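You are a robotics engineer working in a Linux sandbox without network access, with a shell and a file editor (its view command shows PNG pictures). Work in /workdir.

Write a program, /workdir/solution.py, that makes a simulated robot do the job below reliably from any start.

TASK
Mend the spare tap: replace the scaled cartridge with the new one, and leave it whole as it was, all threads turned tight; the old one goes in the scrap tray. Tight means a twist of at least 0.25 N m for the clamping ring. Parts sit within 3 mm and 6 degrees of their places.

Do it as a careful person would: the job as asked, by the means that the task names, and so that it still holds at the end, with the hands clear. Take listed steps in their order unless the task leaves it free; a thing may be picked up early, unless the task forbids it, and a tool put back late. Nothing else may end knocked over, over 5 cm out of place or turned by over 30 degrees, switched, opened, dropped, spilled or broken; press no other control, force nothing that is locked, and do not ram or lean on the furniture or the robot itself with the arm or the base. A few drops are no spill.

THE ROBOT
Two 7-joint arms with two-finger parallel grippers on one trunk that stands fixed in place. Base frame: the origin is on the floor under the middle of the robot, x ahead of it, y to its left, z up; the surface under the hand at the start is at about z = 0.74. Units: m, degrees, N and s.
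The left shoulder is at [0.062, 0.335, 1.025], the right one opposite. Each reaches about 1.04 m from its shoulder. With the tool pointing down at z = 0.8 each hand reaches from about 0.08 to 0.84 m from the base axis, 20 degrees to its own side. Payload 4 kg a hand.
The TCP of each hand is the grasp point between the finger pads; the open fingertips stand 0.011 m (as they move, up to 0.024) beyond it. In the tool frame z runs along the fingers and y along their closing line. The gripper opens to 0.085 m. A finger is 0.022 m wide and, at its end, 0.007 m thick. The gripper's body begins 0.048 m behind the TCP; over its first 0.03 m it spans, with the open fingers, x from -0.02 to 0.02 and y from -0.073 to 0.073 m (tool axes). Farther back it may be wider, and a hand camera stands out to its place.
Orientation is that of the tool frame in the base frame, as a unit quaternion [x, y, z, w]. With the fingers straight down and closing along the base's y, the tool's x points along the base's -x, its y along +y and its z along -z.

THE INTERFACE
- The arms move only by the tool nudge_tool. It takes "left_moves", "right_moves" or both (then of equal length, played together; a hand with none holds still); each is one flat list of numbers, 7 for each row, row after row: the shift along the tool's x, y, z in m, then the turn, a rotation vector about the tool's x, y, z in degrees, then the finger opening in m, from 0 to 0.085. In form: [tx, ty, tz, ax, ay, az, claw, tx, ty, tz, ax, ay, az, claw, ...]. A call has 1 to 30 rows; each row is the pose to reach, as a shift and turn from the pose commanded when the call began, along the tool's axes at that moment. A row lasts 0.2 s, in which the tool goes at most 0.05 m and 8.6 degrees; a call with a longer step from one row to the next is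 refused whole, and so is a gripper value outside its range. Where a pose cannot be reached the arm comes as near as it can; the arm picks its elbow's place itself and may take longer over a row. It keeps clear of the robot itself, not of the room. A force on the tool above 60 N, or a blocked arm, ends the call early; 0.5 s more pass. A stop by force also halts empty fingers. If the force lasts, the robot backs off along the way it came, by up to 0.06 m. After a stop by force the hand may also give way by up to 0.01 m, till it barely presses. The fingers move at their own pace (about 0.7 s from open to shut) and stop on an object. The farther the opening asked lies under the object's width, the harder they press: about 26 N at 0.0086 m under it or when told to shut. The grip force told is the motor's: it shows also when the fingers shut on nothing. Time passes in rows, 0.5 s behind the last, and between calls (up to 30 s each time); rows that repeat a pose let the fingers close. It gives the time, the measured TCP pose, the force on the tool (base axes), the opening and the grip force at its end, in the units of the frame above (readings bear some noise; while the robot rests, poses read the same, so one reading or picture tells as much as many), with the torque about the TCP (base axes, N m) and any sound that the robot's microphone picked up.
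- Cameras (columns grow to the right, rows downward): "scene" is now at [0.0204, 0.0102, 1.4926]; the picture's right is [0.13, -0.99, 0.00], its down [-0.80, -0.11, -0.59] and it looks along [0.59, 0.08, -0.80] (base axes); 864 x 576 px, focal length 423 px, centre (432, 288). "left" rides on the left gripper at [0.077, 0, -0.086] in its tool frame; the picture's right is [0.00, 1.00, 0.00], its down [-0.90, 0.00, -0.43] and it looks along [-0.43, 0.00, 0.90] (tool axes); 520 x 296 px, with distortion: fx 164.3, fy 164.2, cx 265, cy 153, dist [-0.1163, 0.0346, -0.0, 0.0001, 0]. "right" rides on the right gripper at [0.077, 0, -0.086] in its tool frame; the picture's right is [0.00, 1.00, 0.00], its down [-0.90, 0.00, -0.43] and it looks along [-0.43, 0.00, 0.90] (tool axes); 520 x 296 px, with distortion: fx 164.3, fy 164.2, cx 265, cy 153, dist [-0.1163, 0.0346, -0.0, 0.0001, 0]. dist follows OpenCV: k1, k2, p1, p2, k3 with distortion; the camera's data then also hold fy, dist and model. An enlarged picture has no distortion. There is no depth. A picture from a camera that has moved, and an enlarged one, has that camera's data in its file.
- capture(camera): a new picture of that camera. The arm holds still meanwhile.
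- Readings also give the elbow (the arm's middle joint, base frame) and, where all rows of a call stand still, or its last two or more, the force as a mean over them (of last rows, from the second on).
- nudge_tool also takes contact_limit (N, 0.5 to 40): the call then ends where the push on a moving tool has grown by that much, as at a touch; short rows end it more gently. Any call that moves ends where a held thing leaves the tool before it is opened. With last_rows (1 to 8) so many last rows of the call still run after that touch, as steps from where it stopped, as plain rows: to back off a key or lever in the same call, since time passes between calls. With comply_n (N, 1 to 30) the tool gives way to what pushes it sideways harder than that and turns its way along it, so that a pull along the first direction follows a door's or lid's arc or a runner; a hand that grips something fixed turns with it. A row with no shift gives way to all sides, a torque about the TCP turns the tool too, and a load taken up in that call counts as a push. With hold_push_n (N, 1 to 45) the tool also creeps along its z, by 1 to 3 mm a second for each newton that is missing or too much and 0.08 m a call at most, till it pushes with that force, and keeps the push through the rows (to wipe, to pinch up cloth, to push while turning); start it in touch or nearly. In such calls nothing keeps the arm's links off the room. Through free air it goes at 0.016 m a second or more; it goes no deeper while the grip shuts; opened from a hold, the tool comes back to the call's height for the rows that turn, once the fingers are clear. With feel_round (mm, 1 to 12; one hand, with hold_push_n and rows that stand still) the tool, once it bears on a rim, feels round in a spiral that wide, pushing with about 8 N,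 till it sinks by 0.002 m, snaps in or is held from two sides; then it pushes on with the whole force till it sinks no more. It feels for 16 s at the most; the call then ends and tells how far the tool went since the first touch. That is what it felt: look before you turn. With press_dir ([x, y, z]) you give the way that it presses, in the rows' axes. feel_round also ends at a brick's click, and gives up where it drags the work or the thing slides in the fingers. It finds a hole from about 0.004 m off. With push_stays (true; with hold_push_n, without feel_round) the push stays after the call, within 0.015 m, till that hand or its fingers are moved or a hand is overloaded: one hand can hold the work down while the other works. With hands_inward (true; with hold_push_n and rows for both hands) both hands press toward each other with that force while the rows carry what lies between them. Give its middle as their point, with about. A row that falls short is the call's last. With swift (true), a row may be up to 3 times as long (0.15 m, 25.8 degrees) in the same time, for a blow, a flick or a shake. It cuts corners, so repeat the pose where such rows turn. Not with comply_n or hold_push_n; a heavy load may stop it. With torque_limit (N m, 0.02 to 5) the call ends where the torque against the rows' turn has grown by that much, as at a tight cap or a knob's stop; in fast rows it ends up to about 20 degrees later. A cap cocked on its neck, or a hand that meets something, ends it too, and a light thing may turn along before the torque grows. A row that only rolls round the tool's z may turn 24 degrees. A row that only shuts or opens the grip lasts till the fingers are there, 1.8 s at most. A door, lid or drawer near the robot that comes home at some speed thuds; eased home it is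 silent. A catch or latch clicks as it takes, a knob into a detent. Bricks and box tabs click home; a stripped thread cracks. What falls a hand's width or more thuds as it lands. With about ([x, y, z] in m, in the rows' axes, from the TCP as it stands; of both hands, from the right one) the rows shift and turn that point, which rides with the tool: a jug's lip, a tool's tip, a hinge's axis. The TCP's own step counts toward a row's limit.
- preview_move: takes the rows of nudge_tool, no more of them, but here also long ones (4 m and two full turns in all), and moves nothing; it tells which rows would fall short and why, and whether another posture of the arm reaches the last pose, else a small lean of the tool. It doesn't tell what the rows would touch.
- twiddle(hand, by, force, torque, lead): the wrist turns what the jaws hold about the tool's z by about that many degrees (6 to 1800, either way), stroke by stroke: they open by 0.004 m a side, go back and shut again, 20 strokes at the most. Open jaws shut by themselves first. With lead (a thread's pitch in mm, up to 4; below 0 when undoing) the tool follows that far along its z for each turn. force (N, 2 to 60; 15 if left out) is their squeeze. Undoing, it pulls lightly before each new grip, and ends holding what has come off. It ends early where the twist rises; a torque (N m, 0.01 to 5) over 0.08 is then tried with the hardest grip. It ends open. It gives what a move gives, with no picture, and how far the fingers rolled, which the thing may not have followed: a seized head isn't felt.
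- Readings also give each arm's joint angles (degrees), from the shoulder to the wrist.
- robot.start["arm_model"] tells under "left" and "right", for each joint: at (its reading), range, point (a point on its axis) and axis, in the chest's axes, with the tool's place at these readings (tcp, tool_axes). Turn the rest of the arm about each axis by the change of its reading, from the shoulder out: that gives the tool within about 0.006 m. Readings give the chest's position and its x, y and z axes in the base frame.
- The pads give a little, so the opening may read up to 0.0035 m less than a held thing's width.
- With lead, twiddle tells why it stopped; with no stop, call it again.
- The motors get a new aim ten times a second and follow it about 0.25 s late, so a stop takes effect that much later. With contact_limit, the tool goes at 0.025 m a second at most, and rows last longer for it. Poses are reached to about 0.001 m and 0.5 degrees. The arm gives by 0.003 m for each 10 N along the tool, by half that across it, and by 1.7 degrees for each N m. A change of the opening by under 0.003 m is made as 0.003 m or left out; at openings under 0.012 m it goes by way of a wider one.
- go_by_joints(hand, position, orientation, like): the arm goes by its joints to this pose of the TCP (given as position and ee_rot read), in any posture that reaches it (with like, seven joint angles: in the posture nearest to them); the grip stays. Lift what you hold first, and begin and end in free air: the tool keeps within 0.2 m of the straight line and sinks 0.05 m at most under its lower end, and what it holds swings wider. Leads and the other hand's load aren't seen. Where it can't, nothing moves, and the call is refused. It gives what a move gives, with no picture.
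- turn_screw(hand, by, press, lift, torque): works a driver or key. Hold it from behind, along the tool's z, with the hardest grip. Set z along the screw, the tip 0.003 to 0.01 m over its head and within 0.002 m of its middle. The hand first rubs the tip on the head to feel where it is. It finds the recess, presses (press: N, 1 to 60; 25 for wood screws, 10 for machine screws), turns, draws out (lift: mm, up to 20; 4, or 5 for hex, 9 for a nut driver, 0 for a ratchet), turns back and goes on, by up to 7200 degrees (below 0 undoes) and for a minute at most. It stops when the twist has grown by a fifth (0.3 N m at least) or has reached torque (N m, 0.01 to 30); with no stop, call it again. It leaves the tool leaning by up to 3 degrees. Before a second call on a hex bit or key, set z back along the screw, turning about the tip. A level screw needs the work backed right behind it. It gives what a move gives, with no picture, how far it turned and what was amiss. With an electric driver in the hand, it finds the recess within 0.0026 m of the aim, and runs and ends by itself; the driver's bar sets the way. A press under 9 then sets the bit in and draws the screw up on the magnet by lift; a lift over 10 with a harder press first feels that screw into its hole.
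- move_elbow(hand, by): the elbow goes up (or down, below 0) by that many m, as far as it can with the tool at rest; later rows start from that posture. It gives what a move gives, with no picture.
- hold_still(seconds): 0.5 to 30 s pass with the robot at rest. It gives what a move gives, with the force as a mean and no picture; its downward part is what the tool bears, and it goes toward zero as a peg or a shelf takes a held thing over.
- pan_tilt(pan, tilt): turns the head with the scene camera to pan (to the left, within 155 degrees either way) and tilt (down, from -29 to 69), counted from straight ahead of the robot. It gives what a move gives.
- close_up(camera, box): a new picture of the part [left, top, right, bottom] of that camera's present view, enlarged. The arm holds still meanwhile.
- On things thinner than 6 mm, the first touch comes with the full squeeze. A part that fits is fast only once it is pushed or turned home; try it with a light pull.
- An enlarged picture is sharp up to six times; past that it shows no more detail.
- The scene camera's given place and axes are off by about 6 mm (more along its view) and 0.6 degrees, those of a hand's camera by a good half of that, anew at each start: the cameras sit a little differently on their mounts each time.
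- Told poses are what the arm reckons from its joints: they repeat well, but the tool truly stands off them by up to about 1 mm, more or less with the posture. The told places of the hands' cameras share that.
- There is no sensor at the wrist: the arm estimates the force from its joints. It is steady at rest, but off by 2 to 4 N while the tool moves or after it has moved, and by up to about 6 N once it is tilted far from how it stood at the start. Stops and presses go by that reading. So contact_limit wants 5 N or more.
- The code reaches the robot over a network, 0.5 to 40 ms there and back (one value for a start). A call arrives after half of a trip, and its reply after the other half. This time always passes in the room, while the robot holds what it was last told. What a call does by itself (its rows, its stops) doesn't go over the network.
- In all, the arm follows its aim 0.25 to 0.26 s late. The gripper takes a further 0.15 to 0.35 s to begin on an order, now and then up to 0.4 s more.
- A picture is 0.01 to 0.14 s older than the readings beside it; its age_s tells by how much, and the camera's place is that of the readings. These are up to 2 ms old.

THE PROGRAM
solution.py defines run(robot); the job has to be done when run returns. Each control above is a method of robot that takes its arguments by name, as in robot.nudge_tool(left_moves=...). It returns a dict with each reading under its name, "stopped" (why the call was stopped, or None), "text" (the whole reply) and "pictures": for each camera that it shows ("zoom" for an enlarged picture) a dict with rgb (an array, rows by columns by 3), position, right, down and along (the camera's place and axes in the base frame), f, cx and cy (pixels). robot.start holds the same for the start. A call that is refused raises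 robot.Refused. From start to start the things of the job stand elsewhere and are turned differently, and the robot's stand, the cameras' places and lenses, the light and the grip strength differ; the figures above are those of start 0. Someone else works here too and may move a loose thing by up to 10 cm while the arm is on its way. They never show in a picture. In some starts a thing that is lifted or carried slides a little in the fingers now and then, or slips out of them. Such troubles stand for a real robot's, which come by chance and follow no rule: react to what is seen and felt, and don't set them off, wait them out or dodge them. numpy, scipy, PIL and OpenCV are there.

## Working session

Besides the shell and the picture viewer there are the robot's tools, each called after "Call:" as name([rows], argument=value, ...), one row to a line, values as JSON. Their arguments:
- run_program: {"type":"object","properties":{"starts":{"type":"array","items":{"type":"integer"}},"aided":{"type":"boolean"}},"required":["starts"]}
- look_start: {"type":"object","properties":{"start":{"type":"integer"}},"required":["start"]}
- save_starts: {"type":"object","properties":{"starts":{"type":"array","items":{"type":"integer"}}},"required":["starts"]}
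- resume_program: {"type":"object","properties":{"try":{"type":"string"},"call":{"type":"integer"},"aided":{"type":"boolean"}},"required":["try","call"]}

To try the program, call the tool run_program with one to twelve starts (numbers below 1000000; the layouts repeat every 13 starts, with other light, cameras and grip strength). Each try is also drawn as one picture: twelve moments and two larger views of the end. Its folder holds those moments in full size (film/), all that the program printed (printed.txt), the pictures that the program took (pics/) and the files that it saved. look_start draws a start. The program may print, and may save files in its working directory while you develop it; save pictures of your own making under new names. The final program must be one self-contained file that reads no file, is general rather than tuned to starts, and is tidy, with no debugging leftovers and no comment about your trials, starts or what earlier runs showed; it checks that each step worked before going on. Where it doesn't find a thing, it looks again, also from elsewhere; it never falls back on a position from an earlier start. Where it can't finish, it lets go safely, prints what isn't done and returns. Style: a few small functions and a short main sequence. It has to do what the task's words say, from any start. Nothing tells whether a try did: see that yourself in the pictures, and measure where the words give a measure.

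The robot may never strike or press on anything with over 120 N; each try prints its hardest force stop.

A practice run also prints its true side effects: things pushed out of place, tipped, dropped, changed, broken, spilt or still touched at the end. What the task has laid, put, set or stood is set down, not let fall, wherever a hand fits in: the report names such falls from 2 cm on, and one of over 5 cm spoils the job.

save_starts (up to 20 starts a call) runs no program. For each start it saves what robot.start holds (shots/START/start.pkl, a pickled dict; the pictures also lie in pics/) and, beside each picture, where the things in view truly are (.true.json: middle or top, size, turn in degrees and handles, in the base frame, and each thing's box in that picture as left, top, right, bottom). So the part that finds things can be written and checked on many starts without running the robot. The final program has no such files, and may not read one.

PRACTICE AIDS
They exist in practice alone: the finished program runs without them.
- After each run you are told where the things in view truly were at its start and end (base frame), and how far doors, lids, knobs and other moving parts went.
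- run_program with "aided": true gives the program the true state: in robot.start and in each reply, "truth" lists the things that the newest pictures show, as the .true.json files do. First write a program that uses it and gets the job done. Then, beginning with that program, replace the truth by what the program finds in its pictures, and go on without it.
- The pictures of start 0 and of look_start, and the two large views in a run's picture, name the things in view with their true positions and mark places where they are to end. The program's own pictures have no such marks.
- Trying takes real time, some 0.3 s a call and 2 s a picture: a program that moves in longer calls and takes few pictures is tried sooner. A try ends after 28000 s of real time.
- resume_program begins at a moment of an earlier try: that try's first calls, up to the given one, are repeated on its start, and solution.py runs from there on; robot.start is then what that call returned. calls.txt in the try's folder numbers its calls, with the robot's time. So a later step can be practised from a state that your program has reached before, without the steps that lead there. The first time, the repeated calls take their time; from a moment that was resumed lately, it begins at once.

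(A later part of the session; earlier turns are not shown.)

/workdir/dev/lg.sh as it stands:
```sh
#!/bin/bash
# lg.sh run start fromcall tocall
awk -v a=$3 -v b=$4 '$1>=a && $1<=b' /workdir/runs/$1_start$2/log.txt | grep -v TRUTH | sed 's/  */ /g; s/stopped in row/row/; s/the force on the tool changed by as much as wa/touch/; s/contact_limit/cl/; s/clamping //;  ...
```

```bash
cd /workdir/dev; W=210 ./lg.sh 042 70 364 414 | cut -c1-190 | awk '!/FIT/ || /match=0.[3-9]/' | head -70; echo; W=210 ./lg.sh 042 66 198 262 | cut -c1-190 | awk '!/FIT/ || /match=0.[3-9]/' | head -90
```

```text
 364 708.0 l p=[ 0.4592 -0.1179 0.7626] h=-90.4 tilt=0.5 err= F=[-2.2, 0.0, -1.4] Tz=-0.01 w=0.0481 wr=38 q56=6,53 
 365 712.3 l p=[0.6428 0.0595 0.9488] h=-90.4 tilt=0.1 err=[ 0.8 0. -0.8] F=[-3.7, -0.6, -2.6] Tz=0.07 w=0.0476 wr=63 q56=6,85 
 367 713.3 FIT 101 ring match=0.60 col=1.00 p=[0.6424 0.0597 0.9255] h=-120.5 tilt=0.3 TRUE [0.643, 0.061, 0.934] yaw 162.0 tilt 0 err=[-0.5 -1.3 -1. ]
 367 713.3 HOLD ring shift [-0.3 0.2 1.2] turn [ 0. -0.1 -0.1] now [-0.3 0.3 23.7]
 367 713.3 FIT 102 tap match=0.58 col=0.75 p=[0.6418 0.0591 0.7481] h=-89.3 tilt=0.0 TRUE [0.642, 0.027, 0.812] yaw 1.0 tilt 0 err=[ 0.2 -0.9 0.1]
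 368 714.7 l p=[0.6423 0.0589 0.9117] h=-90.4 tilt=0.5 err=[ 0.4 0.1 -1.1] F=[-3.3, 0.0, -1.9] Tz=0.11 w=0.0476 wr=63 q56=6,78 
 369 715.4 l p=[0.6423 0.0589 0.9084] h=-90.4 tilt=0.5 err=[0.4 0.1 0.6] F=[-2.5, -0.3, -1.8] Tz=0.05 w=0.0476 wr=63 q56=6,78 
 370 716.1 l p=[0.6415 0.0586 0.9056] h=-90.3 tilt=0.5 err=[-0.4 -0.2 0.8] F=[-2.2, -0.1, -2.0] Tz=0.05 w=0.0476 wr=63 q56=6,77 
 370 716.1 INJECTED catch on ring
 371 718.0 l p=[0.6423 0.0582 0.91 ] h=-90.4 tilt=0.3 err=[0. 0. 0.] F=[-3.0, -0.3, 4.2] Tz=-0.09 w=0.0247 wr=62 q56=6,78 {'inj': 1} 
 372 718.8 l p=[0.6423 0.0582 0.91 ] h=-90.4 tilt=0.3 err= F=[-2.8, -0.3, 4.3] Tz=-0.09 w=0.0247 wr=62 q56=6,78 
 373 719.8 l p=[0.6423 0.0582 0.91 ] h=-90.3 tilt=0.2 err=[ 0. 0. 80.] F=[-3.3, 0.1, -1.2] Tz=-0.1 w=0.0247 wr=62 q56=6,79 {'cl': 6} ['row 3 (left hand): touchs asked; the commanded p']
 374 721.5 l p=[0.6423 0.0582 0.9099] h=-90.3 tilt=0.2 err= F=[-3.2, -0.3, -1.5] Tz=-0.09 w=0.0681 wr=62 q56=6,79 
 375 722.5 l p=[0.6418 0.0584 0.954 ] h=-90.3 tilt=0.3 err=[-0.4 0.3 -0.9] F=[-2.6, -0.1, -0.6] Tz=-0.18 w=0.0681 wr=63 q56=6,85 
 375 722.5 MISHAP the ring slipped out of the hand
 376 727.1 l p=[0.3603 0.3305 1.0853] h=-60.1 tilt=0.1 err=[0.3 0.5 0.3] F=[-4.3, -1.0, -0.5] Tz=-0.07 w=0.0681 wr=61 q56=-0,81 
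 377 727.1 CHANGE [0.6047 0.094 0.784 ] 0.39
 378 731.6 l p=[0.6049 0.1718 0.9744] h=-90.2 tilt=0.4 err=[ 0.2 0.6 -0.7] F=[-1.4, 1.2, -0.1] Tz=0.12 w=0.0848 wr=71 q56=5,78 
 381 735.2 l p=[0.5597 0.0161 0.9753] h=-119.9 tilt=0.1 err=[-0.5 -0.8 0.2] F=[-2.3, 0.3, -0.1] Tz=-0.05 w=0.0848 wr=82 q56=9,80 
 384 741.4 l p=[0.6826 0.1389 0.9753] h=30.0 tilt=0.2 err=[0.8 0.4 0.2] F=[-1.7, -1.9, -1.6] Tz=0.0 w=0.0848 wr=-42 q56=-13,92 
 386 742.4 FOUND ring views 3 at [0.6047 0.094 0.784 ] match -0.00 [0.6015 0.0935 0.7826] tilt 0 TRUE [0.642, 0.061, 0.878] tilt 0
 386 742.4 CHANGE [0.663 0.1155 0.7795] 0.33
 387 752.3 l p=[0.6248 0.182 0.9757] h=-59.7 tilt=0.1 err=[ 0.4 -0.3 0.6] F=[-2.7, -0.9, -1.4] Tz=-0.01 w=0.0848 wr=45 q56=0,79 
 390 757.6 l p=[0.708 0.195 0.9741] h=59.7 tilt=0.2 err=[-0.9 0.1 -1. ] F=[-3.2, 0.3, -0.6] Tz=0.05 w=0.0848 wr=-66 q56=-18,96 
 393 761.4 l p=[0.6173 0.1944 0.9757] h=120.2 tilt=0.5 err=[ 0.2 -0.5 0.6] F=[-2.9, 0.5, -3.0] Tz=-0.11 w=0.0848 wr=-118 q56=-24,81 
 395 762.4 FOUND ring views 3 at [0.663 0.1155 0.7795] match 0.00 TRUE [0.642, 0.061, 0.878] tilt 0
 395 762.4 CHANGE [0.5878 0.0386 0.778 ] 0.33
 396 769.2 l p=[0.5887 0.1157 0.974 ] h=-90.2 tilt=0.2 err=[ 0.9 -0.1 -1.1] F=[-2.2, -1.4, -2.4] Tz=-0.2 w=0.0848 wr=62 q56=9,78 
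 399 772.8 l p=[ 0.5881 -0.054 0.975 ] h=-90.0 tilt=0.1 err=[ 0.3 0.1 -0.1] F=[-2.1, -0.5, 0.0] Tz=-0.12 w=0.0848 wr=50 q56=10,92 
 402 776.6 l p=[ 0.5078 -0.0079 0.9758] h=-149.9 tilt=0.3 err=[ 0.2 -0.2 0.7] F=[-1.1, -0.1, -1.2] Tz=-0.19 w=0.0848 wr=102 q56=16,77 
 404 777.6 FOUND ring views 3 at [0.5878 0.0386 0.778 ] match 0.00 TRUE [0.642, 0.061, 0.878] tilt 0
 404 777.6 CHANGE [0.6734 0.0106 0.7853] 0.31
 405 780.4 l p=[0.6733 0.0884 0.9756] h=-90.2 tilt=0.3 err=[-0.1 0.6 0.5] F=[-3.8, 1.5, -0.6] Tz=-0.28 w=0.0848 wr=66 q56=9,94 
 408 782.8 l p=[0.6736 0.088 0.9752] h=-90.2 tilt=0.3 err=[0.2 0.2 0.1] F=[-3.9, 0.9, -1.6] Tz=-0.08 w=0.0848 wr=66 q56=9,94 
 411 785.1 l p=[0.6735 0.088 0.9751] h=-89.6 tilt=0.3 err=[0.1 0.2 0. ] F=[-4.2, 0.7, -1.5] Tz=-0.05 w=0.0848 wr=65 q56=9,94 
 413 786.1 FIT 109 ring match=0.57 col=0.50 p=[ 0.6521 -0.0174 0.7982] h=-0.5 tilt=85.7 TRUE [0.642, 0.061, 0.878] yaw 161.0 tilt 0 err=[ 2.6 -78.4 -79.2]
 413 786.1 FOUND ring views 3 at [0.6734 0.0106 0.7853] match 0.57 [ 0.6446 -0.0174 0.7988] tilt 86 TRUE [0.642, 0.061, 0.878] tilt 0
 414 796.2 l p=[0.3602 0.3294 1.0858] h=-60.4 tilt=0.5 err=[ 0.2 -0.6 0.8] F=[-1.4, 1.9, -0.7] Tz=-0.05 w=0.0848 wr=60 q56=0,80 
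 414 796.2 END real 938

 199 363.1 FIT 40 ring match=0.65 col=1.00 p=[0.5944 0.0607 0.9262] h=58.6 tilt=0.2 TRUE [0.593, 0.061, 0.934] yaw -42.0 tilt 0 err=[ 1.4 -0.3 -0.3]
 199 363.1 HOLD ring shift [-0.1 -0.3 0.8] turn [-0. -0.1 0.5] now [-0.7 -0.2 24.4]
 199 363.1 FIT 41 tap match=0.57 col=0.82 p=[0.5955 0.0605 0.7483] h=-90.0 tilt=0.0 TRUE [0.593, 0.026, 0.812] yaw 0.0 tilt 0 err=[2.5 1.5 0.3]
 200 364.5 l p=[0.5951 0.0605 0.9127] h=-150.8 tilt=0.2 err=[ 0.3 0. -1. ] F=[0.0, -0.8, 0.1] Tz=0.16 w=0.0475 wr=118 q56=9,72 
 201 365.2 l p=[0.5942 0.0604 0.9093] h=-150.9 tilt=0.2 err=[-0.6 -0.1 0.6] F=[0.8, -0.9, 0.2] Tz=0.21 w=0.0475 wr=118 q56=10,72 
 202 365.9 l p=[0.5955 0.0605 0.9054] h=-150.9 tilt=0.3 err=[ 0.7 0. -0.3] F=[0.0, -1.3, 0.8] Tz=0.24 w=0.0475 wr=118 q56=10,71 
 202 365.9 INJECTED catch on ring
 203 368.1 l p=[0.5963 0.0616 0.9099] h=-150.7 tilt=0.2 err=[0. 0. 0.] F=[0.2, 0.1, 6.5] Tz=0.07 w=0.0248 wr=118 q56=10,72 {'inj': 1} 
 204 368.9 l p=[0.5963 0.0616 0.9099] h=-150.7 tilt=0.2 err= F=[0.0, -0.1, 6.4] Tz=0.05 w=0.0248 wr=118 q56=10,72 
 205 369.9 l p=[0.5963 0.0615 0.9099] h=-150.7 tilt=0.3 err=[-0. -0.1 80. ] F=[0.1, -1.4, 1.6] Tz=0.05 w=0.0248 wr=118 q56=10,72 {'cl': 6} ['row 3 (left hand): touchs asked; the commanded p'
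 206 371.3 l p=[0.5954 0.0608 0.9101] h=-151.0 tilt=0.2 err= F=[1.2, -0.7, 0.7] Tz=0.13 w=0.0688 wr=118 q56=10,72 
 207 372.2 l p=[0.5949 0.0604 0.9549] h=-151.0 tilt=0.2 err=[-0.7 -0.4 -0.2] F=[-0.8, -0.2, 0.2] Tz=0.04 w=0.0688 wr=119 q56=9,79 
 207 372.2 MISHAP the ring slipped out of the hand
 208 376.7 l p=[0.3599 0.3296 1.0851] h=-59.7 tilt=0.3 err=[-0.1 -0.4 0.1] F=[0.7, -1.0, 0.1] Tz=0.03 w=0.0688 wr=60 q56=0,81 
 210 381.1 l p=[0.5973 0.1373 0.9765] h=-90.3 tilt=0.2 err=[ 0.3 -1. 1.2] F=[-0.2, 0.1, 0.3] Tz=0.13 w=0.0853 wr=69 q56=2,78 
 213 385.0 l p=[ 0.5983 -0.0391 0.9753] h=-89.7 tilt=0.2 err=[1.3 0.4 0. ] F=[0.5, 0.2, 1.0] Tz=0.17 w=0.0853 wr=54 q56=3,92 
 216 388.9 l p=[0.5091 0.0116 0.9747] h=-150.3 tilt=0.5 err=[-0.3 0.5 -0.6] F=[0.7, -0.6, 0.6] Tz=0.14 w=0.0853 wr=108 q56=10,75 
 218 389.9 FOUND ring views 3 at [0.597 0.0617 0.7653] match 0.00 [0.5665 0.0314 0.7828] tilt 0 TRUE [0.593, 0.06, 0.878] tilt 0
 219 395.7 l p=[0.5955 0.1374 0.9766] h=-89.8 tilt=0.3 err=[-0. 0.3 1.3] F=[0.0, -1.8, 1.2] Tz=-0.07 w=0.0853 wr=69 q56=2,78 
 222 399.0 l p=[0.5955 0.0362 0.9756] h=-89.9 tilt=0.1 err=[-0. 0. 0.3] F=[0.1, -0.8, -0.1] Tz=0.06 w=0.0853 wr=60 q56=2,83 
 225 402.9 l p=[0.6163 0.048 0.9751] h=-30.3 tilt=0.4 err=[-0.3 -0.3 -0.2] F=[0.6, -1.1, 1.0] Tz=0.05 w=0.0853 wr=8 q56=-8,86 
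 227 403.9 FIT 46 ring match=0.66 col=0.88 p=[0.5938 0.0615 0.8702] h=-89.6 tilt=1.3 TRUE [0.593, 0.06, 0.878] yaw -43.0 tilt 0 err=[ 0.9 1.3 -0.3]
 227 403.9 FIT 47 ring match=0.61 col=0.91 p=[0.5933 0.0609 0.8711] h=-94.2 tilt=3.6 TRUE [0.593, 0.06, 0.878] yaw -43.0 tilt 0 err=[0.7 1.1 0.6]
 227 403.9 FOUND ring views 3 at [0.5955 0.0605 0.8933] match 0.75 [0.5939 0.0613 0.8777] tilt 1 TRUE [0.593, 0.06, 0.878] tilt 0
 228 412.7 l p=[0.5944 0.0599 0.9333] h=-89.5 tilt=1.5 err=[-0.1 -0.3 0. ] F=[0.5, -1.2, 0.5] Tz=0.25 w=0.0685 wr=61 q56=3,77 
 230 413.7 FIT 48 ring match=0.47 col=0.90 p=[0.5939 0.0612 0.8702] h=-89.0 tilt=1.3 TRUE [0.593, 0.06, 0.878] yaw -43.0 tilt 0 err=[ 1. 1. -0.3]
 230 413.7 FIT 49 ring match=0.53 col=0.88 p=[0.5941 0.0603 0.8713] h=-91.2 tilt=0.1 TRUE [0.593, 0.06, 0.878] yaw -43.0 tilt 0 err=[1.1 0.3 0.8]
 231 414.9 l p=[0.5954 0.0612 0.9287] h=-89.0 tilt=1.5 err=[0.9 1.2 0.4] F=[0.7, -1.4, 0.9] Tz=0.25 w=0.0685 wr=61 q56=2,76 
 232 417.2 l p=[0.5937 0.0601 0.8926] h=-89.0 tilt=1.1 err=[-0.5 -0.6 -0.7] F=[0.5, -1.3, 0.9] Tz=0.3 w=0.0685 wr=61 q56=2,71 {'cl': 8} 
 233 419.1 l p=[0.5938 0.06 0.8927] h=-89.0 tilt=1.0 err= F=[0.3, -0.9, 0.6] Tz=0.3 w=0.0473 wr=61 q56=2,70 
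 234 420.2 l p=[0.5938 0.0601 0.8924] h=-89.1 tilt=1.1 err=[ 0. 0.1 -45.7] F=[1.1, -2.0, 0.2] Tz=0.27 w=0.0473 wr=61 q56=3,70 {'cl': 10} ['row 3 (left hand): touchs asked; the commanded p']
 235 422.6 l p=[0.5889 0.0668 0.9012] h=-88.4 tilt=4.2 err=[ -6.6 7. -48.7] F=[-2.8, 4.7, -7.9] Tz=0.15 w=0.0473 wr=61 q56=2,77 ['stops so far: 1', 'row 6 (left hand): the arm was blocked; t
 235 422.6 MISHAP the arm met something on its way
 236 423.8 l p=[0.5889 0.0669 0.9013] h=-88.5 tilt=4.2 err=[ -0. 0.1 -36.8] F=[-2.7, 4.4, -5.8] Tz=0.15 w=0.0473 wr=61 q56=2,77 {'cl': 10} ['stops so far: 1', 'row 4 (left hand): touchs aske
 237 426.5 l p=[0.5897 0.0633 0.9531] h=-88.5 tilt=3.4 err=[-5.8 3.5 3.2] F=[0.6, -0.8, 1.6] Tz=0.08 w=0.0 wr=61 q56=2,83 {'cl': 20} ['stops so far: 1', 'row 3 (left hand): the held thing le
 238 427.2 l p=[0.5895 0.0633 0.953 ] h=-88.5 tilt=3.6 err= F=[0.7, -1.1, -0.4] Tz=0.07 w=0.0 wr=61 q56=2,84 ['stops so far: 1']
 239 428.7 l p=[0.5895 0.0634 0.9532] h=-88.5 tilt=3.6 err= F=[0.7, -1.2, -0.6] Tz=0.07 w=0.0665 wr=61 q56=2,84 ['stops so far: 1']
 240 429.6 l p=[0.592 0.0621 0.998 ] h=-88.5 tilt=3.4 err=[-0.2 -0.3 -0.1] F=[0.4, -0.6, -0.5] Tz=0.09 w=0.0665 wr=61 q56=2,91 ['stops so far: 1']
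 240 429.6 MISHAP the ring slipped out of the hand
 241 445.7 l p=[0.361 0.3306 1.0852] h=-60.0 tilt=0.2 err=[1. 0.6 0.2] F=[1.2, 0.4, 0.3] Tz=0.22 w=0.0665 wr=60 q56=-0,81 {'cl': 20} ['stops so far: 1']
 242 445.7 CHANGE [ 0.6153 -0.0195 0.784 ] 0.70
 243 466.1 l p=[ 0.6205 -0.0228 0.9745] h=-30.1 tilt=0.3 err=[-0.5 0. -0.8] F=[-0.1, -0.2, 1.3] Tz=0.24 w=0.0853 wr=-2 q56=-1,95 {'cl': 20} ['stops so far: 1']
 246 472.0 l p=[0.6605 0.0584 0.975 ] h=60.0 tilt=0.3 err=[ 0.3 0. -0.3] F=[0.6, -0.5, 0.7] Tz=0.08 w=0.0853 wr=-80 q56=-12,93 {'cl': 20} ['stops so far: 1']
 249 480.1 l p=[ 0.5346 -0.0144 0.976 ] h=-163.8 tilt=0.4 err=[9.3 5.1 0.7] F=[0.7, -0.2, 0.9] Tz=0.16 w=0.0853 wr=116 q56=20,81 {'cl': 20} ['stops so far: 1']
 250 481.3 l p=[ 0.5257 -0.0203 0.976 ] h=-179.7 tilt=0.1 err=[ 0.4 -0.8 0.7] F=[-0.4, -0.8, 0.7] Tz=0.09 w=0.0853 wr=129 q56=22,82 {'cl': 20} ['stops so far: 1']
 252 482.3 FOUND ring views 3 at [ 0.6153 -0.0195 0.784 ] match 0.00 [ 0.6363 -0.008 0.7828] tilt 0 TRUE [0.587, 0.067, 0.878] tilt 0
 252 482.3 CHANGE [ 0.6549 -0.0437 0.7634] 0.65
 253 495.9 l p=[0.6546 0.0327 0.9748] h=-90.2 tilt=0.1 err=[-0.3 -0.3 -0.5] F=[-1.2, -1.0, 0.8] Tz=0.07 w=0.0853 wr=61 q56=11,96 {'cl': 20} ['stops so far: 1']
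 256 504.4 l p=[ 0.5667 -0.0953 0.9748] h=-150.0 tilt=0.1 err=[ 0.4 -0.5 -0.5] F=[0.0, -0.5, -0.4] Tz=0.2 w=0.0853 wr=105 q56=18,95 {'cl': 20} ['stops so far: 1']
 259 513.2 l p=[0.6492 0.0489 0.9761] h=74.2 tilt=0.2 err=[-5.7 -9.7 0.8] F=[0.2, -0.7, -0.6] Tz=0.24 w=0.0853 wr=-95 q56=-11,92 {'cl': 20} ['stops so far: 1']
 260 514.4 l p=[0.6546 0.0585 0.9753] h=90.0 tilt=0.1 err=[-0.3 -0.1 -0. ] F=[0.1, -0.1, 0.5] Tz=0.1 w=0.0853 wr=-110 q56=-13,93 {'cl': 20} ['stops so far: 1']
 262 515.4 FOUND ring views 3 at [ 0.6549 -0.0437 0.7634] match 0.00 TRUE [0.587, 0.067, 0.878] tilt 0
 262 515.4 CHANGE [0.5542 0.1013 0.7803] 0.64
```

```bash
cd /workdir/dev; grep -h "contact_limit': 10" ../runs/042_*/log.txt | grep -c . ; grep "contact_limit': 10" ../runs/042_*/log.txt | grep stopped | sed 's/  */ /g' | cut -c1-190; OMP_NUM_THREADS=1 python3 vw.py 042:70:109; grep -n "^FLAT\|^UNEVEN\|^IN_HAND\|^ON_MOUNT\|FLAT.*=" -A2 ../src/b_pic.py | head -20; grep -n "def colour" -A22 ../src/b_pic.py
```

```text
63
../runs/042_start66/log.txt: 234 420.2 l p=[0.5938 0.0601 0.8924] h=-89.1 tilt=1.1 err=[ 0. 0.1 -45.7] F=[1.1, -2.0, 0.2] Tz=0.27 w=0.0473 wr=61 q56=3,70 {'contact_limit': 10} ['stopped in r
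../runs/042_start66/log.txt: 236 423.8 l p=[0.5889 0.0669 0.9013] h=-88.5 tilt=4.2 err=[ -0. 0.1 -36.8] F=[-2.7, 4.4, -5.8] Tz=0.15 w=0.0473 wr=61 q56=2,77 {'contact_limit': 10} ['stops so f
../runs/042_start66/log.txt: 306 642.9 l p=[0.5877 0.0671 0.8942] h=-47.5 tilt=2.3 err=[ -1.9 0.6 -44.8] F=[-2.1, -1.2, 0.2] Tz=0.25 w=0.0475 wr=33 q56=-18,74 {'contact_limit': 10} ['stops s
../runs/042_start66/log.txt: 373 853.4 l p=[0.5884 0.0665 0.8952] h=-45.0 tilt=1.7 err=[ -1.3 0.3 -45. ] F=[0.2, -0.2, 0.0] Tz=0.07 w=0.0473 wr=24 q56=-9,72 {'contact_limit': 10} ['stops so 
../runs/042_start66/log.txt: 440 1066.8 l p=[0.5878 0.0673 0.8937] h=-45.2 tilt=2.2 err=[ -1.7 0.4 -45. ] F=[-0.4, -0.4, -0.3] Tz=0.13 w=0.0473 wr=18 q56=1,72 {'contact_limit': 10} ['stops s
../runs/042_start66/log.txt: 508 1276.4 l p=[0.5883 0.0666 0.8946] h=-45.5 tilt=2.3 err=[ -2. 0.3 -45. ] F=[-0.1, -0.2, -0.3] Tz=0.35 w=0.0473 wr=21 q56=-3,72 {'contact_limit': 10} ['stops s
../runs/042_start66/log.txt: 574 1486.5 l p=[0.588 0.0671 0.8944] h=-47.8 tilt=1.9 err=[ -1.4 0.2 -44.9] F=[1.1, -0.7, 0.1] Tz=0.24 w=0.0475 wr=22 q56=-0,71 {'contact_limit': 10} ['stops so 
../runs/042_start66/log.txt: 642 1695.4 l p=[0.5875 0.0672 0.8941] h=-45.2 tilt=1.8 err=[ -1.3 0.5 -45. ] F=[-1.0, 0.3, -0.4] Tz=0.3 w=0.0473 wr=23 q56=-6,71 {'contact_limit': 10} ['stops so
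161:FLAT = np.array([10, 10, 0, 0, 0, 10])
162:UNEVEN = np.array([10, 10, 2, 4, 4, 10])
163:IN_HAND = np.array([3, 0.3, 2, 0.3, 3, 3])
164:ON_MOUNT = np.array([5, 5, 5, 0.4, 0.4, 0.4])
165-
166-
21:def colours_of(rgb):
22-    """A mask for each colour that things are told by. Brass may glare white."""
23-    hue, saturation, value = cv2.split(cv2.cvtColor(cv2.blur(rgb, (3, 3)).astype(np.float32), cv2.COLOR_RGB2HSV))
24-    masks = {"red": (abs(wrap(hue - 2)) < 14) & (saturation > 0.33),
25-             "brass": (abs(hue - 45) < 20) & (saturation > np.where(hue > 50, 0.35, 0.58)),
26-             "blue": (abs(hue - 220) < 25) & (saturation > 0.4)}
27-    plain, glare = ~np.any(list(masks.values()), 0), value > 225
28-    tan = (abs(hue - 36) < 16) & (abs(saturation - 0.45) < 0.17)
29-    return {**masks, "plain": plain, "tan": tan, "brass": masks["brass"] | glare}
30-
31-
32-class Picture:
33-    """A picture without distortion. Places in it are complex numbers: column + 1j * row."""
34-
35-    def __init__(self, shot, mount_error=np.eye(4)):
36-        self.call, self.told, self.holder = STATE["pic"], camera_pose(shot), None  #dev
37-        self.rgb, self.camera = shot["rgb"], camera_pose(shot) @ mount_error
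38-        self.f, self.centre = shot["f"], complex(shot["cx"] - 0.5, shot["cy"] - 0.5)
39-        self.edges, self.colours = edges_of(shot["rgb"]), colours_of(shot["rgb"])
40-        self.blurred = {}
41-        self.hand = self.screens = []
42-
43-    def pixels(self, points):
--
55:    def colour(self, name, points):
56-        return sample(self.colours[name].astype(np.float32), np.atleast_2d(self.pixels(points)))
57-
58-    def shows(self, points):
59-        """Which of the points lie within the picture, and which of those nothing screens."""
60-        at, (rows, columns) = self.pixels(points), self.edges.shape
61-        within = (at.real > 0) & (at.real < columns) & (at.imag > 0) & (at.imag < rows)
62-        return within, within & ~hidden(self.screens, points, self.camera[:3, 3])
63-
64-    def cover(self, points, margin):
65-        """The patch in which these points are seen, widened by a margin in pixels."""
66-        at, mask = self.pixels(points), np.zeros(self.edges.shape, np.uint8)
67-        cv2.fillConvexPoly(mask, cv2.convexHull(np.transpose([at.real, at.imag]).astype(np.int32)), 1)
68-        return cv2.dilate(mask, np.ones((2 * margin + 1,) * 2)) > 0
69-
70-    def blank(self, points):
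71-        """Rub out the edges where these points are seen."""
72-        self.edges[self.cover(points, 2)] = 0
73-        self.blurred = {}
74-
75-    def strength(self, at, normals, blur):
76-        """How nearly each place lies on an edge with that normal, up to 1."""
77-        blur = max(1, round(blur))
```

View /tmp/m.png

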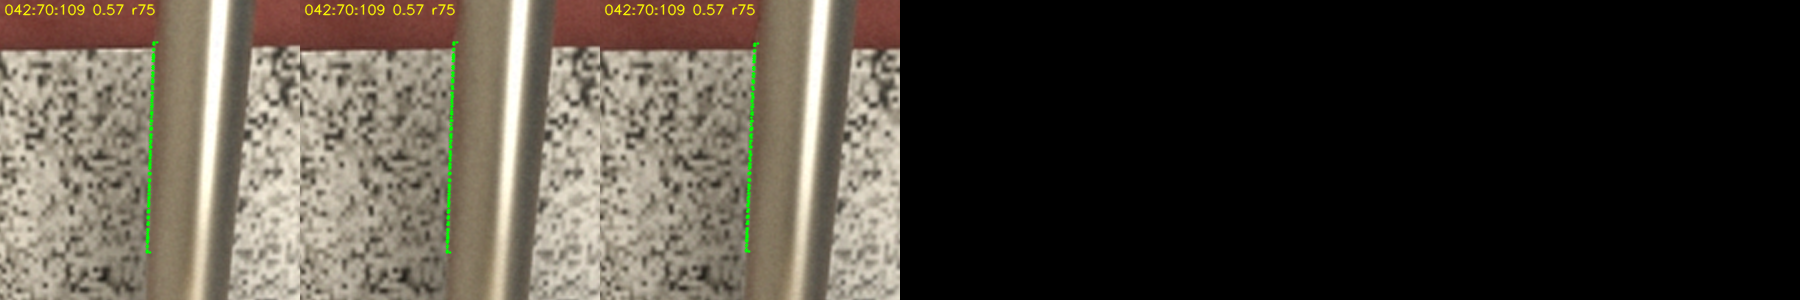

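```bash
cd /workdir/dev; sed -n 75,250p ../src/b_pic.py
```

```text
    def strength(self, at, normals, blur):
        """How nearly each place lies on an edge with that normal, up to 1."""
        blur = max(1, round(blur))
        if blur not in self.blurred:
            edges = self.edges * abs(self.edges) if blur > 2 else self.edges
            parts = np.dstack([edges.real, edges.imag]).astype(np.float32)
            self.blurred[blur] = cv2.GaussianBlur(parts, (0, 0), blur) * blur * 2.5
        found, wanted = sample(self.blurred[blur], at), normals ** 2
        return np.minimum(found[..., 0] * wanted.real + found[..., 1] * wanted.imag, 1)

    def outline(self, solids, m, spacing=0.0015):
        """The part of the outline that this picture shows, and the number of its points with nothing screened."""
        points, ways = outline(solids, apply(inv(m), self.camera[:3, 3]), spacing)
        points, ways = apply(m, points), ways @ m[:3, :3].T
        within, clear = self.shows(points)
        return points[clear], ways[clear], within.sum()

    def support(self, solids, m, shifts, grain):
        """For each shift of the pose, how many of the outline's points lie on edges; and out of how many."""
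        points, ways, shown = self.outline(solids, m, max(grain, 0.0015))
        count, every = len(points), 1 + len(points) // 200 if len(shifts) > 1 else 1
        if count < 10:
            return np.zeros(len(shifts)), count, shown
        points, normals = points[::every], self.normals(points[::every], ways[::every])
        strength = self.strength(self.pixels(points + shifts[:, None]), normals, grain * self.scale(points))
        return strength.mean(1) * count, count, shown

    def misses(self, solids, m, reach):
        """Pairs the outline with the edges within reach; gives the misses (mm) as a function of the pose."""
        points, ways, _ = self.outline(solids, m)
        if not len(points):
            return lambda _: []
        normals, scale, offsets = self.normals(points, ways), self.scale(points), np.linspace(-1, 1, 25)
        probes = self.pixels(points)[:, None] + normals[:, None] * offsets * max(reach * scale, 2)
        strength = self.strength(probes, normals[:, None], 1) * np.exp(-1.5 * offsets ** 2)
        goals = probes[np.arange(len(points)), strength.argmax(1)]
        weights, own = strength.max(1).clip(0) * 1000 / scale, apply(inv(m), points)
        return lambda new: weights * ((self.pixels(apply(new, own)) - goals) / normals).real


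def sample(image, at):
    """The image's values at a table of places."""
    return cv2.remap(image, at.real.astype(np.float32), at.imag.astype(np.float32), cv2.INTER_LINEAR)


def match_of(pictures, solids, m, shifts=np.zeros((1, 3)), grain=0.0004):
    """For each shift of the pose, the share of the outline that lies on edges."""
    supported, clear, shown = map(sum, zip(*(p.support(solids, m, shifts, grain) for p in pictures)))
    return supported / max(clear, 0.6 * shown, 50 * len(pictures))


def refine(pictures, solids, m, reach, spread, frame):
    """The pose near m that suits the edges best; spread tells how far each shift and turn may be off."""
    def residuals(y):
        new = changed(m, y * spread, frame)
        return np.concatenate([y, *(miss(new) for miss in misses)])

    x = np.zeros(6)
    for within in np.geomspace(reach, 0.0007, 6):
        misses = [p.misses(solids, changed(m, x * spread, frame), within) for p in pictures]
        x = least_squares(residuals, x, method="lm", max_nfev=14).x
    return changed(m, x * spread, frame)


def best_of(found):
    """The best of some pairs (match, pose)."""
    return max(found, key=lambda f: f[0], default=(0, None))


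def fit(pictures, solids, guesses, radius, spread, grain=0.0015, frame=None):
    """(match, pose) of the best fit. Each guess is slid about within the radius in steps of grain,
    and the best few are refined."""
    steps = np.arange(-round(radius / grain), round(radius / grain) + 1) * grain
    shifts, rough = grid(steps, steps), []
    for m in guesses:
        match = match_of(pictures, solids, m, shifts, grain)
        for _ in range(2):
            best = match.argmax()
            rough.append((match[best], pose(shifts[best]) @ m))
            match[norm(shifts - shifts[best], axis=1) < 3 * grain] = -1
    rough.sort(key=lambda r: -r[0])
    fine = [refine(pictures, solids, m, 1.7 * grain, spread, frame) for _, m in rough[:min(3 + len(guesses) // 40, 12)]]
    return best_of((match_of(pictures, solids, m)[0], m) for m in fine)


# How far a pose may be off: its shifts in mm and its turns in degrees.
FLAT = np.array([10, 10, 0, 0, 0, 10])
UNEVEN = np.array([10, 10, 2, 4, 4, 10])
IN_HAND = np.array([3, 0.3, 2, 0.3, 3, 3])
ON_MOUNT = np.array([5, 5, 5, 0.4, 0.4, 0.4])
```

```bash
cd /workdir/runs; grep -h "FOUND" 0[234]*/log.txt | grep -E "0\.[89][0-9]* *\] match" | sed 's/  */ /g' | awk '{print}' | grep -E " at \[[^]]* 0\.(8[5-9]|9)" | cut -c1-170 | awk '{$1="";$2="";print}' | head -70; echo; grep -h "FIT.*col=0.50" 0[234]*/log.txt | grep -E "match=0.[3-9]" | sed 's/  */ /g' | cut -c1-190 | head -20
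```

```text
  FOUND new cartridge views 3 at [0.5931 0.06 0.8928] match 0.12 [0.5981 0.057 0.9083] tilt 2 TRUE [0.416, 0.019, 0.756] tilt 90
  FOUND scaled cartridge views 3 at [0.5934 0.0598 0.8928] match 0.36 [0.58 0.0669 0.8826] tilt 11 TRUE [0.58, 0.067, 0.875] tilt 0
  FOUND scaled cartridge views 3 at [0.5934 0.0598 0.8928] match 0.32 [0.5804 0.065 0.8843] tilt 12 TRUE [0.58, 0.067, 0.875] tilt 0
  FOUND scaled cartridge views 3 at [0.5934 0.0598 0.8928] match 0.37 [0.58 0.0668 0.883 ] tilt 12 TRUE [0.58, 0.067, 0.875] tilt 0
  FOUND scaled cartridge views 3 at [0.5934 0.0598 0.8928] match 0.31 [0.5803 0.0649 0.8848] tilt 13 TRUE [0.58, 0.067, 0.875] tilt 0
  FOUND scaled cartridge views 3 at [0.5934 0.0598 0.8928] match 0.28 [0.5801 0.0679 0.8886] tilt 30 TRUE [0.58, 0.067, 0.875] tilt 0
  FOUND scaled cartridge views 3 at [0.5934 0.0598 0.8928] match 0.36 [0.5801 0.067 0.8826] tilt 11 TRUE [0.58, 0.067, 0.875] tilt 0
  FOUND scaled cartridge views 3 at [0.5934 0.0598 0.8928] match 0.35 [0.58 0.0667 0.8831] tilt 11 TRUE [0.58, 0.067, 0.875] tilt 0
  FOUND scaled cartridge views 3 at [0.5934 0.0598 0.8928] match 0.35 [0.58 0.0667 0.8832] tilt 11 TRUE [0.58, 0.067, 0.875] tilt 0
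  FOUND scaled cartridge views 3 at [0.5934 0.0598 0.8928] match 0.26 [0.5801 0.0679 0.8887] tilt 30 TRUE [0.58, 0.067, 0.875] tilt 0
  FOUND scaled cartridge views 3 at [0.5934 0.0598 0.8928] match 0.27 [0.5799 0.0678 0.8886] tilt 30 TRUE [0.58, 0.067, 0.875] tilt 0
  FOUND new cartridge views 3 at [0.5934 0.0598 0.8928] match 0.00 [0.5877 0.0627 0.8909] tilt 3 TRUE [0.449, 0.019, 0.758] tilt 90
  FOUND new cartridge views 3 at [ 0.6433 -0.0392 0.8936] match 0.05 [ 0.6388 -0.0363 0.8787] tilt 3 TRUE [0.498, -0.077, 0.77] tilt 118
  FOUND new cartridge views 3 at [0.593 0.0598 0.8933] match 0.12 [0.5994 0.0528 0.9062] tilt 3 TRUE [0.402, -0.011, 0.759] tilt 90
  FOUND scaled cartridge views 3 at [ 0.5939 -0.0903 0.8941] match 0.31 [ 0.5734 -0.0924 0.8852] tilt 14 TRUE [0.574, -0.09, 0.875] tilt 0
  FOUND scaled cartridge views 3 at [ 0.5939 -0.0903 0.8941] match 0.30 [ 0.5741 -0.092 0.8858] tilt 14 TRUE [0.574, -0.09, 0.875] tilt 0
  FOUND scaled cartridge views 3 at [ 0.5939 -0.0903 0.8941] match 0.30 [ 0.5738 -0.0921 0.8856] tilt 14 TRUE [0.574, -0.09, 0.875] tilt 0
  FOUND scaled cartridge views 3 at [ 0.5939 -0.0903 0.8941] match 0.31 [ 0.5738 -0.0921 0.8857] tilt 15 TRUE [0.574, -0.09, 0.875] tilt 0
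  FOUND scaled cartridge views 3 at [ 0.5939 -0.0903 0.8941] match 0.29 [ 0.5738 -0.0921 0.8859] tilt 14 TRUE [0.574, -0.09, 0.875] tilt 0
  FOUND new cartridge views 3 at [ 0.5939 -0.0903 0.8941] match 0.00 [ 0.5872 -0.0852 0.8904] tilt 2 TRUE [0.703, -0.157, 0.765] tilt 90
  FOUND scaled cartridge views 3 at [0.6428 0.0086 0.8934] match 0.10 [0.622 0.0072 0.8989] tilt 56 TRUE [0.577, 0.042, 0.875] tilt 0
  FOUND lever views 3 at [0.6437 0.0104 0.8933] match 0.19 [ 0.6633 -0. 0.9343] tilt 54 TRUE [0.773, -0.024, 0.761] tilt 180
  FOUND new cartridge views 3 at [0.6439 0.0103 0.8933] match 0.04 [0.6379 0.0029 0.8782] tilt 1 TRUE [0.662, 0.106, 0.767] tilt 90
  FOUND scaled cartridge views 3 at [0.5935 0.0601 0.8927] match 0.28 [0.5938 0.0562 0.8797] tilt 29 TRUE [0.76, 0.012, 0.759] tilt 90
  FOUND shroud views 3 at [ 0.6434 -0.0392 0.8935] match 0.28 [ 0.6436 -0.0348 0.8848] tilt 13 TRUE [0.602, -0.942, 0.013] tilt 180
  FOUND shroud views 3 at [ 0.6434 -0.0392 0.8935] match 0.00 [ 0.6434 -0.0344 0.8783] tilt 3 TRUE [0.602, -0.942, 0.013] tilt 180
  FOUND shroud views 3 at [ 0.6434 -0.0392 0.8935] match 0.00 [ 0.6415 -0.0422 0.8773] tilt 3 TRUE [0.602, -0.942, 0.013] tilt 180
  FOUND shroud views 3 at [ 0.6434 -0.0392 0.8935] match 0.00 [ 0.6419 -0.042 0.8766] tilt 3 TRUE [0.602, -0.942, 0.013] tilt 180
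  FOUND shroud views 3 at [ 0.6434 -0.0392 0.8935] match 0.00 [ 0.6421 -0.0404 0.8797] tilt 4 TRUE [0.602, -0.942, 0.013] tilt 180
  FOUND shroud views 3 at [ 0.6434 -0.0392 0.8935] match 0.00 [ 0.6417 -0.042 0.8769] tilt 3 TRUE [0.602, -0.942, 0.013] tilt 180
  FOUND scaled cartridge views 3 at [ 0.6436 -0.0394 0.8935] match 0.28 [ 0.6439 -0.0391 0.8786] tilt 1 TRUE [0.459, -0.095, 0.771] tilt 90
  FOUND shroud views 3 at [0.5926 0.0589 0.8935] match 0.61 [0.5935 0.061 0.8782] tilt 1 TRUE [0.593, 0.06, 0.879] tilt 0
  FOUND shroud views 3 at [0.5926 0.0589 0.8935] match 0.61 [0.5806 0.0575 0.8928] tilt 37 TRUE [0.58, 0.057, 0.893] tilt 40
  FOUND scaled cartridge views 3 at [0.5927 0.0596 0.8935] match 0.25 [0.5923 0.061 0.8769] tilt 0 TRUE [0.442, -0.007, 0.758] tilt 90
  FOUND shroud views 3 at [ 0.5939 -0.0899 0.8943] match 0.62 [ 0.5962 -0.0891 0.8861] tilt 15 TRUE [0.596, -0.089, 0.885] tilt 15
  FOUND shroud views 3 at [ 0.5939 -0.0899 0.8943] match 0.53 [ 0.5803 -0.0923 0.8951] tilt 36 TRUE [0.58, -0.092, 0.893] tilt 40
  FOUND shroud views 3 at [0.6428 0.0086 0.8933] match 0.61 [0.6396 0.0109 0.8858] tilt 16 TRUE [0.639, 0.011, 0.887] tilt 16
  FOUND scaled cartridge views 3 at [0.6429 0.0087 0.8933] match 0.25 [0.6416 0.0117 0.879 ] tilt 2 TRUE [0.473, -0.004, 0.758] tilt 90
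  FOUND lever views 3 at [0.6435 0.0103 0.8933] match 0.45 [ 0.6456 -0.0216 0.9072] tilt 3 TRUE [0.646, -0.023, 0.906] tilt 0
  FOUND lever views 3 at [0.6435 0.0103 0.8933] match 0.34 [ 0.6431 -0.03 0.9081] tilt 17 TRUE [0.643, -0.024, 0.898] tilt 33
  FOUND clamping ring views 3 at [0.6422 0.0102 0.8933] match 0.67 [0.6407 0.0091 0.8844] tilt 20 TRUE [0.64, 0.008, 0.886] tilt 21
  FOUND shroud views 3 at [0.6429 0.0596 0.8928] match 0.58 [0.6432 0.0661 0.8962] tilt 18 TRUE [0.643, 0.066, 0.896] tilt 21
  FOUND clamping ring views 3 at [0.642 0.06 0.8928] match 0.16 [0.648 0.0586 0.8742] tilt 2 TRUE [0.585, 0.135, 0.772] tilt 126
  FOUND scaled cartridge views 3 at [0.6428 0.0602 0.8928] match 0.53 [0.6319 0.0749 0.8969] tilt 42 TRUE [0.633, 0.076, 0.898] tilt 46
  FOUND shroud views 3 at [ 0.643 -0.0394 0.8925] match 0.64 [ 0.6355 -0.0508 0.8925] tilt 37 TRUE [0.636, -0.05, 0.893] tilt 40
  FOUND clamping ring views 3 at [ 0.6429 -0.0405 0.8925] match 0.84 [ 0.6461 -0.041 0.8851] tilt 21 TRUE [0.646, -0.041, 0.886] tilt 21
  FOUND lever views 3 at [ 0.5941 -0.09 0.8943] match 0.63 [ 0.594 -0.1138 0.9232] tilt 3 TRUE [0.594, -0.114, 0.924] tilt 0
  FOUND lever views 3 at [ 0.5941 -0.09 0.8943] match 0.22 [ 0.5936 -0.1225 0.906 ] tilt 14 TRUE [0.162, 0.047, 0.1] tilt 113
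  FOUND lever views 3 at [ 0.5941 -0.09 0.8943] match 0.22 [ 0.594 -0.1223 0.9064] tilt 14 TRUE [0.163, 0.045, 0.1] tilt 113
  FOUND shroud views 3 at [0.6424 0.06 0.8927] match 0.64 [0.6438 0.0581 0.8867] tilt 15 TRUE [0.645, 0.057, 0.888] tilt 15
  FOUND shroud views 3 at [0.6424 0.06 0.8927] match 0.58 [0.6426 0.0645 0.8867] tilt 15 TRUE [0.643, 0.064, 0.888] tilt 16
  FOUND shroud views 3 at [0.5939 0.11 0.8928] match 0.48 [0.5804 0.1133 0.8929] tilt 36 TRUE [0.58, 0.112, 0.893] tilt 40
  FOUND shroud views 3 at [0.5939 0.11 0.8928] match 0.45 [0.5818 0.1061 0.8944] tilt 37 TRUE [0.581, 0.105, 0.893] tilt 40
  FOUND new cartridge views 3 at [ 0.6933 -0.0901 0.8932] match 0.58 [ 0.6742 -0.0862 0.8954] tilt 57 TRUE [0.676, -0.084, 0.897] tilt 58
  FOUND scaled cartridge views 3 at [0.5939 0.0603 0.8935] match 0.55 [0.5938 0.059 0.8763] tilt 1 TRUE [0.593, 0.059, 0.875] tilt 0
  FOUND clamping ring views 3 at [0.6403 0.0101 0.8931] match 0.76 [0.6399 0.01 0.8839] tilt 14 TRUE [0.641, 0.01, 0.886] tilt 14
  FOUND shroud views 3 at [0.5929 0.0587 0.8929] match 0.67 [0.5931 0.0593 0.8778] tilt 0 TRUE [0.593, 0.06, 0.879] tilt 0
  FOUND shroud views 3 at [0.5944 0.1109 0.8937] match 0.60 [0.5941 0.1143 0.8791] tilt 1 TRUE [0.593, 0.113, 0.879] tilt 0
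  FOUND shroud views 3 at [0.5941 0.1141 0.8937] match 0.64 [0.5944 0.1143 0.8788] tilt 0 TRUE [0.594, 0.113, 0.879] tilt 0
  FOUND shroud views 3 at [ 0.6929 -0.0884 0.8926] match 0.61 [ 0.6926 -0.0889 0.8777] tilt 1 TRUE [0.693, -0.09, 0.879] tilt 0
  FOUND shroud views 3 at [0.6428 0.0594 0.8925] match 0.59 [0.6426 0.0596 0.878 ] tilt 1 TRUE [0.643, 0.06, 0.879] tilt 0
  FOUND clamping ring views 3 at [0.643 0.0603 0.8925] match 0.59 [0.6425 0.0618 0.879 ] tilt 3 TRUE [0.642, 0.061, 0.881] tilt 3
  FOUND shroud views 3 at [0.5938 0.06 0.8933] match 0.60 [0.5939 0.061 0.8789] tilt 0 TRUE [0.593, 0.06, 0.879] tilt 0
  FOUND clamping ring views 3 at [0.5955 0.0605 0.8933] match 0.75 [0.5939 0.0613 0.8777] tilt 1 TRUE [0.593, 0.06, 0.878] tilt 0
  FOUND clamping ring views 3 at [0.5955 0.0605 0.8933] match 0.72 [0.588 0.0679 0.8778] tilt 2 TRUE [0.587, 0.067, 0.878] tilt 0
  FOUND clamping ring views 3 at [0.5955 0.0605 0.8933] match 0.74 [0.5881 0.0679 0.8778] tilt 2 TRUE [0.587, 0.067, 0.878] tilt 0
  FOUND clamping ring views 3 at [0.5955 0.0605 0.8933] match 0.72 [0.5881 0.0678 0.8781] tilt 2 TRUE [0.587, 0.067, 0.878] tilt 0
  FOUND clamping ring views 3 at [0.5955 0.0605 0.8933] match 0.75 [0.5881 0.0678 0.8779] tilt 2 TRUE [0.587, 0.067, 0.878] tilt 0
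  FOUND clamping ring views 3 at [0.5955 0.0605 0.8933] match 0.71 [0.588 0.068 0.8776] tilt 2 TRUE [0.587, 0.067, 0.878] tilt 0
  FOUND clamping ring views 3 at [0.5955 0.0605 0.8933] match 0.73 [0.588 0.0678 0.878 ] tilt 2 TRUE [0.587, 0.067, 0.878] tilt 0

 56 98.9 FIT 13 tap match=0.67 col=0.50 p=[ 0.6432 -0.0403 0.7476] h=-89.9 tilt=0.0 TRUE [0.643, -0.073, 0.812] yaw 0.0 tilt 0 err=[ 0.3 -0.3 -0.4]
 61 113.2 FIT 14 tap match=0.64 col=0.50 p=[0.643 0.06 0.7476] h=-89.9 tilt=0.0 TRUE [0.643, 0.026, 0.812] yaw 0.0 tilt 0 err=[ 0. 1. -0.4]
 99 167.8 FIT 31 tap match=0.57 col=0.50 p=[0.5945 0.0595 0.7488] h=-90.7 tilt=0.0 TRUE [0.593, 0.026, 0.812] yaw 0.0 tilt 0 err=[1.1 0.5 0.8]
 242 544.2 FIT 204 scaled cartridge match=0.55 col=0.50 p=[ 0.2529 -0.2665 0.757 ] h=150.9 tilt=83.3 
 213 387.9 FIT 68 tap match=0.60 col=0.50 p=[0.6423 0.0101 0.7482] h=-89.7 tilt=0.0 TRUE [0.643, -0.024, 0.812] yaw 0.0 tilt 0 err=[-0.5 1.1 0.2]
 49 137.2 FIT 56 lever match=0.43 col=0.50 p=[0.5445 0.0212 0.762 ] h=87.0 tilt=90.3 TRUE [-0.017, -0.844, 0.017] yaw 105.0 tilt 90 err=[549. 897.3 745. ]
 49 137.2 FIT 57 lever match=0.48 col=0.50 p=[0.5444 0.0197 0.762 ] h=87.0 tilt=88.7 TRUE [-0.017, -0.844, 0.017] yaw 105.0 tilt 90 err=[548.9 895.8 745.2]
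 177 363.4 FIT 104 tap match=0.57 col=0.50 p=[0.6431 0.0598 0.7483] h=-89.9 tilt=0.0 TRUE [0.643, 0.027, 0.812] yaw 0.0 tilt 0 err=[ 0.2 -0.2 0.3]
 301 567.8 FIT 171 lever match=0.53 col=0.50 p=[ 0.5087 -0.0563 0.7703] h=93.2 tilt=91.1 TRUE [-0.017, -0.844, 0.017] yaw 105.0 tilt 90 err=[538.2 819.9 753.1]
 395 855.1 FIT 392 lever match=0.40 col=0.50 p=[ 0.5419 -0.1076 0.7648] h=87.3 tilt=94.9 TRUE [-0.017, -0.844, 0.017] yaw 105.0 tilt 90 err=[546.5 768.7 747. ]
 413 896.6 FIT 423 lever match=0.40 col=0.50 p=[ 0.5441 -0.0049 0.77 ] h=-87.3 tilt=90.3 TRUE [-0.017, -0.844, 0.017] yaw 105.0 tilt 90 err=[548.5 807. 753. ]
 413 896.6 FIT 424 lever match=0.41 col=0.50 p=[ 0.5439 -0.0086 0.7701] h=-87.1 tilt=90.3 TRUE [-0.017, -0.844, 0.017] yaw 105.0 tilt 90 err=[548.3 803.3 753. ]
 300 534.9 FIT 128 tap match=0.63 col=0.50 p=[0.6425 0.0601 0.7477] h=-89.9 tilt=0.0 TRUE [0.642, 0.027, 0.812] yaw 0.0 tilt 0 err=[ 0.6 0.1 -0.3]
 145 247.2 FIT 92 tap match=0.64 col=0.50 p=[ 0.6437 -0.0397 0.7483] h=-89.8 tilt=0.0 TRUE [0.643, -0.073, 0.812] yaw 0.0 tilt 0 err=[0.8 0.3 0.3]
 152 261.7 FIT 93 tap match=0.64 col=0.50 p=[ 0.6436 -0.0397 0.7483] h=-89.9 tilt=0.0 TRUE [0.643, -0.073, 0.812] yaw 0.0 tilt 0 err=[0.7 0.3 0.3]
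 248 473.5 FIT 199 tap match=0.64 col=0.50 p=[ 0.5933 -0.0908 0.7493] h=-90.1 tilt=0.0 TRUE [0.593, -0.124, 0.812] yaw 0.0 tilt 0 err=[0.3 0.2 1.3]
 329 606.7 FIT 261 clamping ring match=0.34 col=0.50 p=[ 0.465 -0.1922 0.7645] h=-32.2 tilt=89.6 TRUE [0.468, -0.192, 0.753] yaw 11.0 tilt 166 err=[ 0.7 6.3 11.6]
 518 925.6 FIT 423 scaled cartridge match=0.36 col=0.50 p=[ 0.4974 -0.0566 0.7413] h=4.8 tilt=0.0 TRUE [0.47, -0.136, 0.763] yaw 177.0 tilt 125 err=[28.8 79.4 13.8]
 518 925.6 FIT 428 scaled cartridge match=0.36 col=0.50 p=[ 0.5002 -0.0686 0.7465] h=-79.7 tilt=17.1 TRUE [0.47, -0.136, 0.763] yaw 177.0 tilt 125 err=[29. 72.6 15.6]
 543 972.2 FIT 454 scaled cartridge match=0.55 col=0.50 p=[ 0.4955 -0.0636 0.7429] h=31.7 tilt=9.6 TRUE [0.47, -0.136, 0.763] yaw 177.0 tilt 125 err=[26.5 75.4 14. ]
```

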